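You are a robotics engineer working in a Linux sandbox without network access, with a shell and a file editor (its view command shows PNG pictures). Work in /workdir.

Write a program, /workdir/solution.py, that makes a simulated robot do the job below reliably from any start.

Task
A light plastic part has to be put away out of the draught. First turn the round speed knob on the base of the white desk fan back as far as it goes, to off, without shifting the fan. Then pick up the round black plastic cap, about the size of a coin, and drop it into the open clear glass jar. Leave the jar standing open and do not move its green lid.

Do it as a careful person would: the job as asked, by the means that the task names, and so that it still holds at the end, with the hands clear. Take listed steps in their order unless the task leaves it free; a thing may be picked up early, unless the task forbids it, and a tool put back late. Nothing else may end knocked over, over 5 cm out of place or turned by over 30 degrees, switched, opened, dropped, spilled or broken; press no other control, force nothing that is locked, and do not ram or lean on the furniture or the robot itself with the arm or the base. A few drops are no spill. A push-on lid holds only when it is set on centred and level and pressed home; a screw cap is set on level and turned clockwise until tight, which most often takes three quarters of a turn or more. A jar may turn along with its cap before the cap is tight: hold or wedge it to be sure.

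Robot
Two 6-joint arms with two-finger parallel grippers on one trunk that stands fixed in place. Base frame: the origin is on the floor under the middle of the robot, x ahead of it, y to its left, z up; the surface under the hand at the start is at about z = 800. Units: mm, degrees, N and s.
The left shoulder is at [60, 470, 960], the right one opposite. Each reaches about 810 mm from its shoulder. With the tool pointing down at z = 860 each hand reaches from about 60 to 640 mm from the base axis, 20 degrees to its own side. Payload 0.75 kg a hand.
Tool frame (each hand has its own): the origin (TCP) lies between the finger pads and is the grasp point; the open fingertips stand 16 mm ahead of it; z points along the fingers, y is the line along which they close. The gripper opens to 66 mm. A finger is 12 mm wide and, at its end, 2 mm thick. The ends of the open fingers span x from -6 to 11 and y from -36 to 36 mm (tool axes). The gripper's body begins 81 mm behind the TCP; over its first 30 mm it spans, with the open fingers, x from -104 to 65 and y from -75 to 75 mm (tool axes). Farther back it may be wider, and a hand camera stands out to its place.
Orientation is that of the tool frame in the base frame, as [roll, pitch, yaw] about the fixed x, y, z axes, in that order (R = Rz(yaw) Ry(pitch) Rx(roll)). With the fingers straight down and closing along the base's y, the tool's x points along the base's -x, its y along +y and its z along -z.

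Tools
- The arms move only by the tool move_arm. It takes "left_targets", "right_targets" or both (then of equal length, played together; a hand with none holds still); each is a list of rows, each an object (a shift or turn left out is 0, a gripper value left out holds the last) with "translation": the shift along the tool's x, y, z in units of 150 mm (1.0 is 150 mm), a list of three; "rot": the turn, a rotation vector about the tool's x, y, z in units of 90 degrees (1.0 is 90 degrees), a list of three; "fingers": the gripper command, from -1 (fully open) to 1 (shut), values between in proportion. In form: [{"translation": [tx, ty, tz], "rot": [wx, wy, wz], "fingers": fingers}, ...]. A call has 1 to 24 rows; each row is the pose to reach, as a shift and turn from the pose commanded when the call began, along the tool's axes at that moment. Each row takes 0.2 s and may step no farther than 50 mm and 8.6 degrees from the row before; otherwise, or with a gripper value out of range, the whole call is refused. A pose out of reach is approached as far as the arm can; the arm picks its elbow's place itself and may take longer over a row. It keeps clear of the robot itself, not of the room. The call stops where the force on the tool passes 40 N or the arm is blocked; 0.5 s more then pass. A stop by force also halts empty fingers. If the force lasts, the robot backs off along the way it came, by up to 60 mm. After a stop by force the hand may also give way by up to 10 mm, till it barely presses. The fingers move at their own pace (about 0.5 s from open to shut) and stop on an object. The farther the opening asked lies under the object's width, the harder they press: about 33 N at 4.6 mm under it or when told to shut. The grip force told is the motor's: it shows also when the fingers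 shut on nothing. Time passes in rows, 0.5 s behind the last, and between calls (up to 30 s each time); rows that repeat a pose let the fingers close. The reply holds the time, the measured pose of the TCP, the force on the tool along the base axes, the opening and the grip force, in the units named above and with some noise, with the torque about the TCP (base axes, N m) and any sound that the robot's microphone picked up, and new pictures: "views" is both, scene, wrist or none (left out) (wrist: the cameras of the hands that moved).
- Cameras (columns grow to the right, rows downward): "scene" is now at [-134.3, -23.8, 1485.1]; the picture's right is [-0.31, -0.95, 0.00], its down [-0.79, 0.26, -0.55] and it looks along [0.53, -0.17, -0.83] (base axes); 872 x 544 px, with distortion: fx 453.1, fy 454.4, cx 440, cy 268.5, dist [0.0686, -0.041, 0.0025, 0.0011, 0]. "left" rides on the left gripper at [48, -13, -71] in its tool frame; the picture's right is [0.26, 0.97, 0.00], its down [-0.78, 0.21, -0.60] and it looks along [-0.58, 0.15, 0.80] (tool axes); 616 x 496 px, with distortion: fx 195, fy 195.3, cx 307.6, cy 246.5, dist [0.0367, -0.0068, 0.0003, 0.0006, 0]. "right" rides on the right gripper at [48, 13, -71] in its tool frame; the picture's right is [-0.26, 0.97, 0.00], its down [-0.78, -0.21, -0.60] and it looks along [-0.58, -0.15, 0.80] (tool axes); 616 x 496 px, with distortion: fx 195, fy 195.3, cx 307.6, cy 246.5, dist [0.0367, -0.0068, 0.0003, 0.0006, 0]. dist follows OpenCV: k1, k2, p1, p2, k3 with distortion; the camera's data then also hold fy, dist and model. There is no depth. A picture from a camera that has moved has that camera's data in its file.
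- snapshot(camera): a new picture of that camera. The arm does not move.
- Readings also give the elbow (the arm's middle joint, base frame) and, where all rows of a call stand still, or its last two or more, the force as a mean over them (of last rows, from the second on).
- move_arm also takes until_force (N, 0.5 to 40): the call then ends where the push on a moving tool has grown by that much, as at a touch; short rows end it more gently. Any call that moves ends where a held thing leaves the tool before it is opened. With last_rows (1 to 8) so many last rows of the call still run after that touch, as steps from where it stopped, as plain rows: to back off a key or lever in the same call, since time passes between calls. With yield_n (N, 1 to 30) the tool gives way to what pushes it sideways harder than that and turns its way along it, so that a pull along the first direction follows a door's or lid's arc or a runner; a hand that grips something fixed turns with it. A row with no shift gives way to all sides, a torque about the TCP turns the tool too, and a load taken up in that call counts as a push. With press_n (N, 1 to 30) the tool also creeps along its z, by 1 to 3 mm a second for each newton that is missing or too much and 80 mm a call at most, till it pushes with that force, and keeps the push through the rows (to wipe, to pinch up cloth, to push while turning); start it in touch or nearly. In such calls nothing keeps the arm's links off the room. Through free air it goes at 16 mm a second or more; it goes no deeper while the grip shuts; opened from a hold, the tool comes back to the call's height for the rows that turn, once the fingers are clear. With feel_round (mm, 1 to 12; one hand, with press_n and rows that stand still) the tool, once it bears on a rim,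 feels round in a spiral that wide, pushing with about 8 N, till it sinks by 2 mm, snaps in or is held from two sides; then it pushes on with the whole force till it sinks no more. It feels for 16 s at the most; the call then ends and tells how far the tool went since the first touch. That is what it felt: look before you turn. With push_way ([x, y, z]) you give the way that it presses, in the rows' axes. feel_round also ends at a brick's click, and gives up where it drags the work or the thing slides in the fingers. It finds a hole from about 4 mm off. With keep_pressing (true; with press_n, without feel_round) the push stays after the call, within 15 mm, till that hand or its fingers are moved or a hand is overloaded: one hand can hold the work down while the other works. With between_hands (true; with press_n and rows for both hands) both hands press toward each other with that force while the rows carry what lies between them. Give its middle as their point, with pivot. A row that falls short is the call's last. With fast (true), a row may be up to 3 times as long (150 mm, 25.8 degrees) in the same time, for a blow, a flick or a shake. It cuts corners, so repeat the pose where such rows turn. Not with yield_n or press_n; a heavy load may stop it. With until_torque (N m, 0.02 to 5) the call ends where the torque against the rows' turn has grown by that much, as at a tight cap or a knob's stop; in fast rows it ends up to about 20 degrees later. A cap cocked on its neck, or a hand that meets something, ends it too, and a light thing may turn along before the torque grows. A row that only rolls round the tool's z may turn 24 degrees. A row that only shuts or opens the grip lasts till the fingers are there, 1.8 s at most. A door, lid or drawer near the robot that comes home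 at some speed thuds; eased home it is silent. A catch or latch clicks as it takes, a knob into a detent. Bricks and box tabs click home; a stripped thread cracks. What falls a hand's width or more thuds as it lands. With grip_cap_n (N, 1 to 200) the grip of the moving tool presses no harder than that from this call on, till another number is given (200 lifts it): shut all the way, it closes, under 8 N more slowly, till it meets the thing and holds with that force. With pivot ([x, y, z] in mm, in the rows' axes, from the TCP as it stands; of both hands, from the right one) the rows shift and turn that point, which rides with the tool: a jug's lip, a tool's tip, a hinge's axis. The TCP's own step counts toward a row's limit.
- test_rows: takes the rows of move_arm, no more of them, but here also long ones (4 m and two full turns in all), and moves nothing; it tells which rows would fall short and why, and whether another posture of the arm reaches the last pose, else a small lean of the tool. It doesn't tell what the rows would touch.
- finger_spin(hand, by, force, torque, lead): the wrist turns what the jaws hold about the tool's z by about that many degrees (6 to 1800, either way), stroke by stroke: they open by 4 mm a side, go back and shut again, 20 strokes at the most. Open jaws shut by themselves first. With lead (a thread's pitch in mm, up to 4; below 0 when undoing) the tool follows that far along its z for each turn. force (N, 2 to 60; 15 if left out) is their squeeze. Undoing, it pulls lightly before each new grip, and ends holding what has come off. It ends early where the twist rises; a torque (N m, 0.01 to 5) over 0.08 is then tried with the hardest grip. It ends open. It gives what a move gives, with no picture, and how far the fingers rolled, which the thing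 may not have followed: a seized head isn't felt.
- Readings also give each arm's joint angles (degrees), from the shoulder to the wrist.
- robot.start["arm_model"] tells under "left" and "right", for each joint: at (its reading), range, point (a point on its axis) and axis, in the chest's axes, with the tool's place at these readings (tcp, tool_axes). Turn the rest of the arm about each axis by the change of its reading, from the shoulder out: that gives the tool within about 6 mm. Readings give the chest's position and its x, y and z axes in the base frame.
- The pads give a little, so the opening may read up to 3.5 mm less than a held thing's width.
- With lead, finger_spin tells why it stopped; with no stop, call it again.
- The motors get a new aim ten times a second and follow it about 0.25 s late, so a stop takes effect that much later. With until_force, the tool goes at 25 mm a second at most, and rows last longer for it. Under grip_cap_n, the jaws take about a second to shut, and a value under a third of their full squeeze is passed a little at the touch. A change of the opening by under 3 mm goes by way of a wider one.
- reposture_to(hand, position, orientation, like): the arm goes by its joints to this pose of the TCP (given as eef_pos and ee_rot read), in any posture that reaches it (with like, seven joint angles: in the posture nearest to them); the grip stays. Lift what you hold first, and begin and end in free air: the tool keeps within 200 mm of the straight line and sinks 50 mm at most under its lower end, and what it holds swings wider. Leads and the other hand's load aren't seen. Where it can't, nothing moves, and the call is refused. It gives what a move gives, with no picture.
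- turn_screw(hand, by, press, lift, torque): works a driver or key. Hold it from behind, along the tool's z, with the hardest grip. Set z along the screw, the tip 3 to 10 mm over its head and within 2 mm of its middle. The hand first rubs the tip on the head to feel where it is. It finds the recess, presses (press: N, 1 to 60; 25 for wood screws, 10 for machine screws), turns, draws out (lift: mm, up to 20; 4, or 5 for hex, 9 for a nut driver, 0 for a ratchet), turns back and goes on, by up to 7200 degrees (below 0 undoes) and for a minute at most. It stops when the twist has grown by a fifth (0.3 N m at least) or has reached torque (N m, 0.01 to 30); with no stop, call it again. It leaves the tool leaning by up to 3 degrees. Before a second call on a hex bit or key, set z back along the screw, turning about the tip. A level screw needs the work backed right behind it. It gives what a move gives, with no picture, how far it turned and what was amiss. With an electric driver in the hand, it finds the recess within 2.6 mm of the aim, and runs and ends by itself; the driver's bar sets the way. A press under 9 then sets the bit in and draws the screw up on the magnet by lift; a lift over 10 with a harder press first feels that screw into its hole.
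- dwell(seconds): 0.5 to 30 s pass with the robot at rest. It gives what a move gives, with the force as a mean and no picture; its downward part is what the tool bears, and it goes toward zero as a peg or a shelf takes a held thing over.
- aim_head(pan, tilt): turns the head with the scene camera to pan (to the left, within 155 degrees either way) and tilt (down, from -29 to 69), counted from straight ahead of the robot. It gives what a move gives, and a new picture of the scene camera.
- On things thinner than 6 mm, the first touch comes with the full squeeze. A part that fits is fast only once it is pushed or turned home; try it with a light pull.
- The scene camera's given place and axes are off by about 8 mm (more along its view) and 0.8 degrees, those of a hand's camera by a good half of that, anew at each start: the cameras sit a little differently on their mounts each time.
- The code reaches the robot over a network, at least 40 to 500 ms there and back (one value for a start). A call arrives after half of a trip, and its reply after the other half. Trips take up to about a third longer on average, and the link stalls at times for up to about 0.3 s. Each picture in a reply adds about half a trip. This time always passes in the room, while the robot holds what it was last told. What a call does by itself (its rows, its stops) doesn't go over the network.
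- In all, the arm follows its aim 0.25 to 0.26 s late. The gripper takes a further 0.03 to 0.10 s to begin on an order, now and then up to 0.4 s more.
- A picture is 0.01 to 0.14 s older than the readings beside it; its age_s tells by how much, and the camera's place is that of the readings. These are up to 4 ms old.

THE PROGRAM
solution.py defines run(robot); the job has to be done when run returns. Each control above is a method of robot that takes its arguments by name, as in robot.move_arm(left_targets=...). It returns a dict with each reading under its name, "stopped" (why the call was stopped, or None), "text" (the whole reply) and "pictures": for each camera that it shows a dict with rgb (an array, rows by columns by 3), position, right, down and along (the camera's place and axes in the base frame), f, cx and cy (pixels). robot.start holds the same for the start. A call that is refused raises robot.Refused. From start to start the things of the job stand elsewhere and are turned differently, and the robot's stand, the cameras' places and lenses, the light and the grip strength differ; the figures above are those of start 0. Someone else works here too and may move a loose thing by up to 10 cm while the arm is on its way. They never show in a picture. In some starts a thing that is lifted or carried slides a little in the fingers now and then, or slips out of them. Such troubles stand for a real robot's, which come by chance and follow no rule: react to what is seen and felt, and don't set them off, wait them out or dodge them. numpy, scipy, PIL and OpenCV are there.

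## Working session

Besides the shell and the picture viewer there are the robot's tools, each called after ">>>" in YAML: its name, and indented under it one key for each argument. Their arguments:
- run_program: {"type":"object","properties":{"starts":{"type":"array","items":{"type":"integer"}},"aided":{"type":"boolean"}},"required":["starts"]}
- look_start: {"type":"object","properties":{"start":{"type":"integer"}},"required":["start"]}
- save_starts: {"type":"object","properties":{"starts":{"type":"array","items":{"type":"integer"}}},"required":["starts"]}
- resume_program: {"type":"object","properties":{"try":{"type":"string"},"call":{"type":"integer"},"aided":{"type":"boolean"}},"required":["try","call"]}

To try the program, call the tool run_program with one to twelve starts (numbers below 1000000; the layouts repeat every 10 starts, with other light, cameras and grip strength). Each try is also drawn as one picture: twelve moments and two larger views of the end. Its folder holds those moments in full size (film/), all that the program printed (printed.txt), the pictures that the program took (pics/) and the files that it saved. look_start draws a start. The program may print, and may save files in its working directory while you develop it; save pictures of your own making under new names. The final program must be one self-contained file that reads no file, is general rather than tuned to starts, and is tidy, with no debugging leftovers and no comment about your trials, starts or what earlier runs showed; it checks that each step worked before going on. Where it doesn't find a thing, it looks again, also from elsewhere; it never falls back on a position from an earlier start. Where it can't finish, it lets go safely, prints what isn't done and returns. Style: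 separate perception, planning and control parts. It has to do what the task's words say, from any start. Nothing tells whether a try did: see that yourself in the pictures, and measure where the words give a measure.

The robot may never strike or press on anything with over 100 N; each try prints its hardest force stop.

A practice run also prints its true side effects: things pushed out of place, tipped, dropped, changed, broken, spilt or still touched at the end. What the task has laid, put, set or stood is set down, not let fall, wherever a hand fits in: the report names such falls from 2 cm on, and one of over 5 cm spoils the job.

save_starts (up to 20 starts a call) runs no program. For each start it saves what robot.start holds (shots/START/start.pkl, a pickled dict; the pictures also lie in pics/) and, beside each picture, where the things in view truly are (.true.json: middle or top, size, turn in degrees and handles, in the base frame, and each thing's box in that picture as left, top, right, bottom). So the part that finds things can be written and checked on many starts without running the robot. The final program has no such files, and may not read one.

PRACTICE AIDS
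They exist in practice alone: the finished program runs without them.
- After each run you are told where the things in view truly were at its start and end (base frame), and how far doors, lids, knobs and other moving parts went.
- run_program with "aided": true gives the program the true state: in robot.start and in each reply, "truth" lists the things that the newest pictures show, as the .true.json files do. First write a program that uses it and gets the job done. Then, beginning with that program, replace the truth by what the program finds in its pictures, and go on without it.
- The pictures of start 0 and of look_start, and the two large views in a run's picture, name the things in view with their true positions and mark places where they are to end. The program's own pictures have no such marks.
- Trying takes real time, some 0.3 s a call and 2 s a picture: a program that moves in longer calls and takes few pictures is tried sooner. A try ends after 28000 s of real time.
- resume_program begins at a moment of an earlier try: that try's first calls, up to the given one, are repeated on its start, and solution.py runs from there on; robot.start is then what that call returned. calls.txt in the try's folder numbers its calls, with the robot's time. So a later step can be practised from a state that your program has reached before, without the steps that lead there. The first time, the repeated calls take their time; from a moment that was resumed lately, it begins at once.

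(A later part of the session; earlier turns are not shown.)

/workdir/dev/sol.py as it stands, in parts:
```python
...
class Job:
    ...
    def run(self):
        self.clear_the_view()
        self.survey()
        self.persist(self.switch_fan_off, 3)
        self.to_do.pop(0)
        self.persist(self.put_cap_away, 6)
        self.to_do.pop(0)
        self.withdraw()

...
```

>>> run_program:
  starts: [0]
  aided: true

```text
start 0: the program ran to its end; ended at 232 s after 111 calls; force stops 0; side effects: none; picture: runs/005_start0/film.png
truly, at the start (base frame, mm): desk fan speed dial middle [480.0, -260.0, 847.0], turned to 80.0 degrees (shut 0.0, open 120.0); hinge cap middle [407.0, -102.0, 805.0], turned 173.0 degrees; nut jar middle [293.0, -2.0, 844.0], turned 135.0 degrees; desk fan vanes middle [480.0, -288.0, 1065.0], turned to 18936.6 degrees (shut 0.0, open 180.0); desk fan middle [480.0, -330.0, 999.0], turned 180.0 degrees; spray bottle trigger middle [350.0, 339.0, 1025.0], turned to -0.0 degrees (shut 0.0, open 20.0); lid middle [380.0, 130.0, 807.0], turned -90.0 degrees; spray bottle middle [350.0, 303.0, 935.0], turned -90.0 degrees; cleaning brush middle [515.0, 220.0, 817.0], turned -78.0 degrees; kitchen scale middle [558.0, 30.0, 809.0], turned 0.0 degrees; kitchen scale tare button middle [613.0, -56.0, 819.0], slid to -0.0 (shut 0.0, open 2.0); lid middle [610.0, 250.0, 847.0], turned -120.0 degrees; cross-head terminal screw middle [523.0, 344.0, 828.0], turned to 0.0 degrees (shut 0.0, open 340.0)
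truly, at the end (base frame, mm): desk fan speed dial middle [480.0, -260.0, 847.0], turned to 0.0 degrees (shut 0.0, open 120.0); hinge cap middle [293.0, -2.0, 809.0], turned 166.0 degrees; nut jar middle [293.0, -2.0, 844.0], turned 135.0 degrees; lid middle [380.0, 130.0, 807.0], turned -90.0 degrees; spray bottle trigger middle [350.0, 339.0, 1025.0], turned to -0.0 degrees (shut 0.0, open 20.0); kitchen scale middle [558.0, 30.0, 809.0], turned 0.0 degrees; spray bottle middle [350.0, 303.0, 935.0], turned -90.0 degrees; cleaning brush middle [515.0, 220.0, 817.0], turned -78.0 degrees; kitchen scale tare button middle [613.0, -56.0, 819.0], slid to -0.0 (shut 0.0, open 2.0); desk fan vanes middle [480.0, -288.0, 1065.0], turned to 209943.0 degrees (shut 0.0, open 180.0); lid middle [610.0, 250.0, 847.0], turned -120.0 degrees; desk fan middle [480.0, -330.0, 999.0], turned 180.0 degrees; test probe middle [677.0, -47.0, 806.0], turned -95.0 degrees; flux jar middle [610.0, 250.0, 825.0], turned -120.0 degrees; cleaning rag middle [373.0, 548.0, 801.0], its own corners [[266.0, 645.0, 801.0], [274.0, 447.0, 801.0], [473.0, 455.0, 801.0], [465.0, 652.0, 801.0]], 100% lying open; cross-head terminal screw middle [523.0, 344.0, 828.0], turned to 0.0 degrees (shut 0.0, open 340.0)
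truly, parts that move: desk fan speed dial turns from 0 (shut) to 120 (open) degrees: 80 at the start, -0 to 82.3 on the way, 0 at the end; desk fan vanes turns from 0 (shut) to 180 (open) degrees: 18936.6 at the start, 18936.6 to 209943 on the way, 209943 at the end; spray bottle trigger turns from 0 (shut) to 20 (open) degrees: -0 at the start, -0 to -0 on the way, -0 at the end; kitchen scale tare button slides from 0 (shut) to 2 (open) mm: -0 at the start, -0 to -0 on the way, -0 at the end; cross-head terminal screw turns from 0 (shut) to 340 (open) degrees: 0 at the start, 0 to 0 on the way, 0 at the end; middle right small parts cabinet drawer slides from 0 (shut) to 117 (open) mm: 0 at the start, 0 to 0 on the way, 0 at the end; top right small parts cabinet drawer slides from 0 (shut) to 117 (open) mm: 0 at the start, 0 to 0 on the way, 0 at the end; bottom right small parts cabinet drawer slides from 0 (shut) to 117 (open) mm: 0 at the start, 0 to 0 on the way, 0 at the end
 920.1] w 16.1 F [2.1, 5.3, 6.7]   | knob [480.0, -260.0, 847.0] 0.0 cap [294.0, -2.0, 906.0] 1 jar [293.0, -2.0, 844.0]
102 t=212.3 put_cap_away>drop_cap>move>trim 1 [294.3, 3.3, 915.0] w 16.1 F [3.7, 5.3, 6.2]   | knob [480.0, -260.0, 847.0] 0.0 cap [294.0, -3.0, 901.0] 1 jar [293.0, -2.0, 844.0]
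103 t=213.3 put_cap_away>drop_cap>look>look>picture 1 [294.3, 2.8, 913.9] w 16.1 F [2.2, 5.2, 6.2]   | knob [480.0, -260.0, 847.0] 0.0 cap [293.0, -3.0, 900.0] 1 jar [293.0, -2.0, 844.0]
     look 25 located True pose [298.1   1.8 897.8  18.8  -0.6] offset [ 6.2 -0.4 -0. ] twist [-1.2  1.   1.1] mount [ 48.    8.8 -70.2]
104 t=217.2 put_cap_away>drop_cap>move>follow 1 [294.5, 3.8, 908.4] w 16.1 F [-1.1, -3.4, 3.7]   | knob [480.0, -260.0, 847.0] 0.0 cap [294.0, -2.0, 894.0] 0 jar [293.0, -2.0, 844.0]
105 t=218.4 put_cap_away>drop_cap>move>trim 1 [294.7, 4.2, 905.7] w 16.1 F [2.6, 5.2, 5.7]   | knob [480.0, -260.0, 847.0] 0.0 cap [294.0, -2.0, 892.0] 1 jar [293.0, -2.0, 844.0]
106 t=219.4 put_cap_away>drop_cap>look>look>picture 1 [294.5, 3.7, 904.7] w 16.1 F [2.6, 6.0, 6.4]   | knob [480.0, -260.0, 847.0] 0.0 cap [293.0, -2.0, 890.0] 0 jar [293.0, -2.0, 844.0]
     look 26 located True pose [298.2   2.3 888.4  18.7  -0.5] offset [ 6.1 -0.8 -0.2] twist [-1.2  1.   1. ] mount [ 48.    8.8 -70.2]
107 t=223.9 put_cap_away>drop_cap>set_fingers 1 [293.9, 3.9, 903.8] w 30.1 F [1.9, 4.2, 4.4]   | knob [480.0, -260.0, 847.0] 0.0 cap [293.0, -2.0, 809.0] 0 jar [293.0, -2.0, 844.0]
108 t=225.3 put_cap_away>drop_cap>move>follow 3 [293.0, 1.6, 923.2] w 30.1 F [-4.4, -8.9, -7.7]   | knob [480.0, -260.0, 847.0] 0.0 cap [293.0, -2.0, 809.0] 0 jar [293.0, -2.0, 844.0]
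109 t=226.5 put_cap_away>set_fingers 1 [293.3, 1.5, 923.9] w 66.0 F [-0.6, -3.2, -5.8]   | knob [480.0, -260.0, 847.0] 0.0 cap [293.0, -2.0, 809.0] 0 jar [293.0, -2.0, 844.0]
110 t=227.5 put_cap_away>look>look>picture 1 [293.3, 1.6, 924.3] w 66.0 F [0.1, -0.8, -5.5]   | knob [480.0, -260.0, 847.0] 0.0 cap [293.0, -2.0, 809.0] 0 jar [293.0, -2.0, 844.0]
     look 27 located True pose [296.9   0.2 908.5  18.7   0.5] offset [ 6.2 -0.4  0.2] twist [-1.2  1.   1.1] mount [ 48.    8.8 -70.2]
111 t=231.7 withdraw>travel>move>follow 7 [346.6, 29.0, 995.7] w 66.0 F [-3.2, -6.7, -8.3]   | knob [480.0, -260.0, 847.0] 0.0 cap [293.0, -2.0, 809.0] 0 jar [293.0, -2.0, 844.0]
Done: the fan is off and the cap lies in the jar.
world (Fan(knob=array([ 485.2, -260. ,  848. ]), heading=91.06624703926157), array([296.3,   2.5, 873.5]))
```

View /workdir/runs/005_start0/film.png

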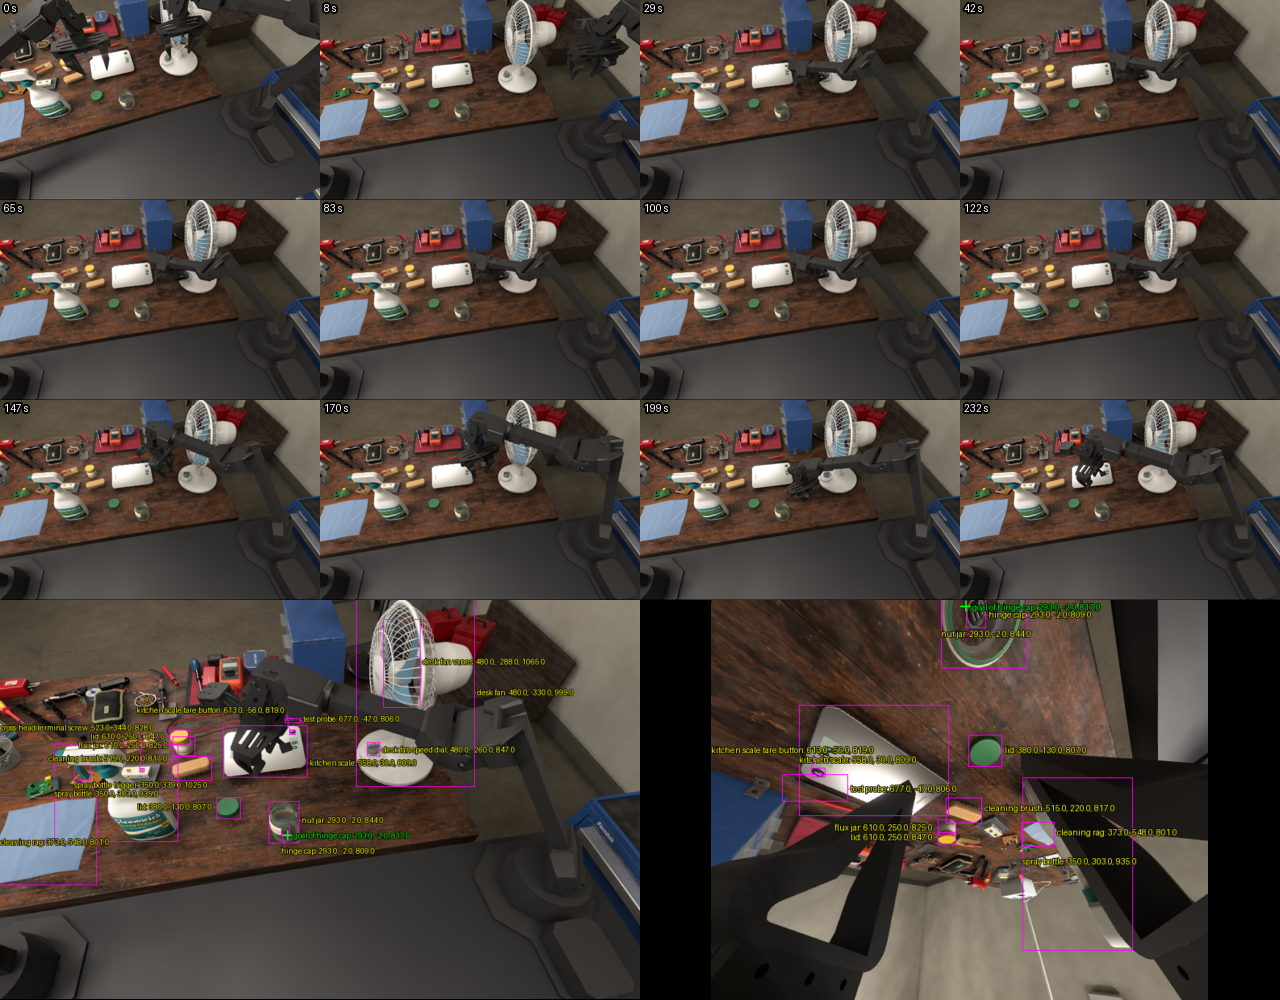

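```bash
cd /workdir/runs/005_start0 && sed -e 's/\.0,/,/g; s/\.0\]/]/g; s/jar \[293, -2, 844\]//; s/cap \[407, -102, 805\] 0//; s/knob \[480, -260, 847\]//; s/ mount.*//; s/switch_fan_off/sfo/; s/put_cap_away/pca/; s/ F \[[^]]*\]//' printed.txt | grep -v picture | head -130
```

```text
1 t=3.3 clear_the_view>follow 13 [275.2, -222.8, 1074.9] w 66.0   |  80.0  
2 t=6.0 clear_the_view>follow 9 [201.1, -398.4, 1101.2] w 66.0   |  80.0  
3 t=7.4 survey 0 [200.6, -399.5, 1100.9] w 66.0   |  80.0  
4 t=None survey 0 None w None F None   |  80.0  
5 t=14.3 survey>travel>move>follow 16 [365, -99.3, 1046.8] w 66.0   |  80.0  
     look 0 located True pose [ 367.8 -100.4 1033.1   20.6    1.1] offset [ 5.  -0.6  2.2] twist [-0.9  1.2  1.2]
7 t=19.9 sfo>set_fingers 1 [365, -97.6, 1046.6] w 49.9   |  80.0  
8 t=23.5 sfo>travel>move>follow 13 [457.7, -206.7, 901.4] w 49.9   |  80.0  
     look 1 located True pose [ 461.  -222.8  892.3   86.1   43.4] offset [ 4.3 -3.   1.9] twist [-0.6  2.2 -0. ]
10 t=29.4 sfo>travel>move>follow 9 [474.9, -233, 855] w 49.9   |  80.0  
     look 2 located True pose [ 483.1 -252.   849.5  102.2   54.6] offset [ 4.9 -4.7  1.3] twist [-1.   2.  -0.6]
     knob (array([ 484.7, -260.2,  848. ]), 82.5)
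12 t=37.1 sfo>travel>move>follow 6 [478.4, -241.9, 854.6] w 49.9   |  80.0  
13 t=38.1 sfo>centre_on_knob>move>follow 1 [479.7, -243.3, 853.4] w 49.9   |  80.0  
14 t=39.1 sfo>centre_on_knob>move>trim 1 [478.7, -248.3, 846.4] w 49.9   |  80.0  
15 t=40.2 sfo>centre_on_knob>move>trim 1 [478.2, -249.1, 847.1] w 49.9   |  80.0  
16 t=41.3 sfo>centre_on_knob>move>trim 1 [479.9, -248.1, 852.6] w 49.9   |  80.0  
17 t=42.3 sfo>centre_on_knob>move>trim 1 [480.2, -247.5, 853.4] w 49.9   |  80.0  
18 t=43.4 sfo>centre_on_knob>move>trim 1 [480.4, -247.4, 853.5] w 49.9   |  80.0  
19 t=44.4 sfo>centre_on_knob>move>trim 1 [480.7, -247.2, 853.3] w 49.9   |  80.0  
     look 3 located True pose [ 485.1 -265.5  847.4   89.2   53.4] offset [ 4.4 -3.6  1.5] twist [-0.6  2.2 -0.4]
     knob (array([ 484.5, -260. ,  848. ]), 80.5)
21 t=49.6 sfo>set_fingers 1 [479.8, -246.9, 852.3] w 31.3   |  82.3  
22 t=52.3 sfo>swing_round_knob>move>follow 9 [474.1, -247.5, 848.8] w 31.1  click |  52.7  
23 t=53.6 sfo>set_fingers 1 [474.7, -247.7, 847.3] w 50.1   |  60.6  
     look 4 located True pose [ 488.8 -266.2  841.5  121.    54.9] offset [ 6.3 -5.8  1.1] twist [-1.5  1.6 -0.7]
     knob (array([ 485.1, -260.3,  848. ]), 60.5)
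25 t=59.0 sfo>swing_round_knob>move>follow 9 [477.1, -244.6, 852.7] w 50.1   |  60.4  
26 t=60.0 sfo>centre_on_knob>move>follow 1 [477.4, -244.8, 852.6] w 50.1   |  60.4  
27 t=61.1 sfo>centre_on_knob>move>trim 1 [478.3, -246, 852.2] w 50.1   |  60.3  
     look 5 located True pose [ 483.3 -264.   846.5   89.5   52.9] offset [ 4.7 -3.5  1.8] twist [-0.6  2.2 -0.4]
     knob (array([ 485. , -260.1,  848. ]), 61.0)
29 t=64.9 sfo>centre_on_knob>move>follow 1 [479, -246.9, 851.4] w 50.1   |  60.3  
30 t=66.0 sfo>centre_on_knob>move>trim 1 [479.4, -247.3, 851.6] w 50.1   |  60.2  
31 t=67.0 sfo>centre_on_knob>move>trim 1 [480, -248.4, 851.2] w 50.1   |  60.2  
     look 6 located True pose [ 484.7 -266.5  845.8   89.1   53.6] offset [ 4.4 -3.5  1.8] twist [-0.6  2.2 -0.4]
     knob (array([ 484.6, -260. ,  848. ]), 60.5)
33 t=72.1 sfo>set_fingers 1 [480, -248.4, 850.8] w 30.6   |  61.0  
34 t=75.3 sfo>swing_round_knob>move>follow 9 [474.6, -248, 848.6] w 30.8   |  27.5  
35 t=76.6 sfo>set_fingers 1 [474.9, -247.7, 847.2] w 49.9   |  27.5  
     look 7 located True pose [ 488.8 -266.7  841.7  120.7   54.9] offset [ 6.2 -6.2  1.4] twist [-1.5  1.7 -0.6]
     knob (array([ 485.1, -260.7,  848. ]), 28.5)
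37 t=82.3 sfo>swing_round_knob>move>follow 9 [477.8, -244.9, 852.1] w 49.9   |  27.5  
38 t=83.3 sfo>centre_on_knob>move>follow 1 [477.8, -244.8, 852] w 49.9   |  27.5  
39 t=84.3 sfo>centre_on_knob>move>trim 1 [478.5, -246.2, 851.9] w 49.9   |  27.5  
     look 8 located True pose [ 483.3 -264.3  846.1   89.3   53.2] offset [ 4.6 -3.5  1.6] twist [-0.6  2.2 -0.4]
     knob (array([ 484.7, -260.1,  848. ]), 27.5)
41 t=88.3 sfo>centre_on_knob>move>follow 1 [479.9, -246.7, 852.5] w 49.9   |  27.5  
42 t=89.3 sfo>centre_on_knob>move>trim 1 [480.1, -247.4, 852.1] w 49.9   |  27.5  
43 t=90.3 sfo>centre_on_knob>move>trim 1 [479.6, -247.9, 850.5] w 49.9   |  27.5  
44 t=91.3 sfo>centre_on_knob>move>trim 1 [479.9, -249.1, 849.9] w 49.9   |  27.5  
45 t=92.3 sfo>centre_on_knob>move>trim 1 [479.9, -249.3, 849.8] w 49.9   |  27.5  
46 t=93.4 sfo>centre_on_knob>move>trim 1 [479.5, -249.5, 850] w 49.9   |  27.5  
47 t=94.4 sfo>centre_on_knob>move>trim 1 [479.4, -249.2, 852.1] w 49.9   |  27.5  
     look 9 located True pose [ 484.  -267.1  846.5   88.8   53.7] offset [ 4.4 -3.4  1.5] twist [-0.6  2.2 -0.4]
     knob (array([ 484.6, -260.2,  848. ]), 28.0)
49 t=99.7 sfo>set_fingers 1 [479.9, -249.1, 853.3] w 30.6   |  27.8  
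50 t=102.3 sfo>swing_round_knob>move>follow 9 [475.3, -248.3, 848.4] w 30.8  click |  0.8  
51 t=103.5 sfo>set_fingers 1 [474.8, -248.3, 845.6] w 49.9   |  0.6  
     look 10 located True pose [ 488.7 -267.2  840.3  120.9   54.9] offset [ 6.1 -6.3  1.5] twist [-1.4  1.6 -0.6]
     knob (array([ 485.2, -260.6,  848. ]), 0.5)
53 t=109.1 sfo>swing_round_knob>move>follow 9 [478.4, -245.1, 852.9] w 49.9   |  0.5  
54 t=110.1 sfo>centre_on_knob>move>follow 1 [478.4, -244.9, 852.7] w 49.9   |  0.5  
55 t=111.2 sfo>centre_on_knob>move>trim 1 [478.8, -245.6, 852.5] w 49.9   |  0.5  
56 t=112.2 sfo>centre_on_knob>move>trim 1 [479.4, -245.8, 852] w 49.9   |  0.5  
57 t=113.3 sfo>centre_on_knob>move>trim 1 [479.6, -245.8, 851.5] w 49.9   |  0.5  
58 t=114.3 sfo>centre_on_knob>move>trim 1 [478.5, -246.9, 849.2] w 49.9   |  0.5  
59 t=115.3 sfo>centre_on_knob>move>trim 1 [478.4, -247.1, 849] w 49.9   |  0.5  
60 t=116.4 sfo>centre_on_knob>move>trim 1 [477.6, -247.8, 849.7] w 49.9   |  0.5  
     look 11 located True pose [ 482.4 -265.7  844.2   89.2   53.5] offset [ 4.7 -3.5  1.6] twist [-0.6  2.3 -0.5]
     knob (array([ 484.9, -260.1,  848. ]), 0.0)
62 t=120.3 sfo>centre_on_knob>move>follow 1 [478.6, -247.8, 851.3] w 49.9   |  0.5  
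63 t=121.5 sfo>centre_on_knob>move>trim 1 [479.1, -247.8, 851.6] w 49.9   |  0.5  
64 t=122.6 sfo>centre_on_knob>move>trim 1 [479.7, -248, 851.1] w 49.9   |  0.5  
     look 12 located True pose [ 484.7 -266.3  845.5   89.2   53.6] offset [ 4.6 -3.7  1.6] twist [-0.6  2.2 -0.4]
     knob (array([ 484.7, -260.1,  848. ]), -0.5)
66 t=128.0 sfo>set_fingers 1 [480, -248.3, 851.2] w 30.8   |  0.7  
67 t=129.4 sfo>swing_round_knob>move>follow 3 [478.5, -248.4, 848] w 31.1   |  -0.0  
68 t=130.7 sfo>set_fingers 1 [477.9, -248.5, 845.7] w 49.9   |  0.0  
     look 13 located True pose [ 485.8 -267.4  839.8   99.1   54.6] offset [ 5.3 -4.3  1.1] twist [-1.   2.1 -0.6]
     knob (array([ 485.2, -260. ,  848. ]), -1.0)
70 t=137.8 pca>search_cap>travel>move>follow 2 [473.5, -238.5, 850.2] w 49.9   |  0.0  
71 t=138.8 pca>search_cap>travel>move>trim 1 [473.6, -236.6, 854.3] w 49.9   |  0.0  
     look 14 located True pose [ 480.9 -254.2  848.6   96.4   51.1] offset [ 5.  -3.8  1.4] twist [-0.8  2.2 -0.5]
73 t=146.9 pca>search_cap>travel>move>follow 23 [395.8, -135.4, 959.5] w 49.9   |  0.0  
74 t=151.3 pca>search_cap>travel>move>follow 17 [335, -84.4, 1032] w 49.9   |  0.0  
     look 15 located True pose [ 338.1  -86.1 1017.7   21.6    0.5] offset [ 5.8 -0.7  1.5] twist [-1.   1.2  1.2]
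     cap [411.  -97.9 805. ] [ 1.  -2.1  0. ] 1.8433202505111694
76 t=157.0 pca>pick_cap>set_fingers 1 [334.7, -84.1, 1033.1] w 44.6   |  0.0  
77 t=159.6 pca>pick_cap>travel>move>follow 8 [407.6, -96.6, 922.4] w 44.6   |  0.0  
     look 16 located True pose [ 410.7 -100.3  903.1   23.9   -0.2] offset [ 5.5 -1.3  0.1] twist [-0.8  1.2  1. ]
     cap [411.  -97.9 805. ] [ 0.1 -1.9  0. ] 1.4307736158370972
79 t=164.2 pca>pick_cap>move>follow 6 [409.9, -96.3, 858.5] w 44.6   |  0.0 cap [356, -112, 805] 0 
     look 17 located True pose [412.7 -98.3 841.2  23.7  -0.4] offset [ 5.4 -0.9 -0.4] twist [-0.8  1.2  0.9]
     cap [ 360.  -107.9  805. ] [-1.2 -1.3  0. ] 1.5879037380218506
Trying again: the cap is not where it was seen.
81 t=169.5 pca>search_cap>travel>move>follow 10 [335, -88.9, 1028.5] w 44.6   |  0.0 cap [356, -112, 805] 0 
     look 18 located True pose [ 337.   -91.  1015.6   20.5    1.4] offset [ 5.3 -1.   1.8] twist [-1.   1.2  1.2]
     cap [ 360.  -108.3  805. ] [-0.  -1.4  0. ] 2.1903185844421387
83 t=174.5 pca>pick_cap>set_fingers 1 [334.6, -88.5, 1031.8] w 44.6   |  0.0 cap [356, -112, 805] 0 
84 t=176.8 pca>pick_cap>travel>move>follow 7 [358.1, -106.2, 921.9] w 44.6   |  0.0 cap [356, -112, 805] 0 
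     look 19 located True pose [ 360.8 -108.8  903.    20.1   -0.3] offset [ 5.2 -1.6  0.2] twist [-0.9  1.1  1. ]
     cap [ 360.  -107.9  805. ] [-0.4 -1.5  0. ] 2.0035300254821777
86 t=181.8 pca>pick_cap>move>follow 6 [358.9, -106.1, 858.6] w 44.6   |  0.0 cap [356, -112, 805] 0 
     look 20 located True pose [ 361.5 -108.2  841.4   20.    -0.5] offset [ 5.1 -1.5 -0.7] twist [-0.9  1.1  0.9]
     cap [ 360.  -107.9  805. ] [-0.6 -1.6  0. ] 1.7566444873809814
88 t=185.7 pca>pick_cap>move>follow 3 [359.1, -105.5, 834.7] w 44.6   |  0.0 cap [356, -112, 805] 0 
89 t=186.7 pca>pick_cap>move>trim 1 [357.2, -107.5, 828.4] w 44.6   |  0.0 cap [356, -112, 805] 0 
     look 21 located True pose [ 360.1 -109.9  810.7   20.    -0.6] offset [ 5.5 -1.7 -1.1] twist [-0.9  1.1  0.9]
     cap [ 360.  -107.9  805. ] [-0.4 -1.7  0. ] 1.4724252223968506
91 t=190.1 pca>pick_cap>move>follow 1 [356.3, -108.4, 821.7] w 44.6   |  0.0 cap [356, -112, 805] 0 
92 t=191.2 pca>pick_cap>move>trim 1 [356.4, -108.4, 819.1] w 44.6   |  0.0 cap [356, -112, 805] 0 
93 t=192.2 pca>pick_cap>move>trim 1 [356.4, -108.2, 818] w 44.6   |  0.0 cap [356, -112, 805] 0 
94 t=193.2 pca>pick_cap>move>trim 1 [357.3, -106.6, 818.9] w 44.6   |  0.0 cap [356, -112, 805] 0 
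     look 22 located True pose [ 360.5 -108.4  801.9   20.    -0.2] offset [ 5.6 -1.4 -1.2] twist [-0.9  1.1  0.9]
     cap [ 360.  -107.9  805. ] [-0.1 -1.7  0. ] 1.20770263671875
96 t=197.7 pca>pick_cap>set_fingers 1 [357, -105.5, 819.4] w 16.1   |  0.0 cap [355, -111, 805] 0 
97 t=199.1 pca>pick_cap>move>follow 3 [353.6, -109.9, 831.6] w 16.1   |  0.0 cap [351, -116, 818] 2 
98 t=None pca>drop_cap>look_from_head 0 None w None F None   |  0.0 cap [351, -116, 819] 2 
99 t=206.0 pca>drop_cap>travel>move>follow 10 [294.6, 1.9, 940.5] w 16.1   |  0.0 cap [293, -4, 926] 0 
     look 24 located True pose [298.1   1.4 924.6  18.7  -0.1] offset [ 6.  -0.3  0.1] twist [-1.2  1.1  1.1]
101 t=211.2 pca>drop_cap>move>follow 3 [294.9, 4.3, 920.1] w 16.1   |  0.0 cap [294, -2, 906] 1 
102 t=212.3 pca>drop_cap>move>trim 1 [294.3, 3.3, 915] w 16.1   |  0.0 cap [294, -3, 901] 1 
     look 25 located True pose [298.1   1.8 897.8  18.8  -0.6] offset [ 6.2 -0.4 -0. ] twist [-1.2  1.   1.1]
104 t=217.2 pca>drop_cap>move>follow 1 [294.5, 3.8, 908.4] w 16.1   |  0.0 cap [294, -2, 894] 0 
105 t=218.4 pca>drop_cap>move>trim 1 [294.7, 4.2, 905.7] w 16.1   |  0.0 cap [294, -2, 892] 1 
     look 26 located True pose [298.2   2.3 888.4  18.7  -0.5] offset [ 6.1 -0.8 -0.2] twist [-1.2  1.   1. ]
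107 t=223.9 pca>drop_cap>set_fingers 1 [293.9, 3.9, 903.8] w 30.1   |  0.0 cap [293, -2, 809] 0 
108 t=225.3 pca>drop_cap>move>follow 3 [293, 1.6, 923.2] w 30.1   |  0.0 cap [293, -2, 809] 0 
109 t=226.5 pca>set_fingers 1 [293.3, 1.5, 923.9] w 66.0   |  0.0 cap [293, -2, 809] 0 
```

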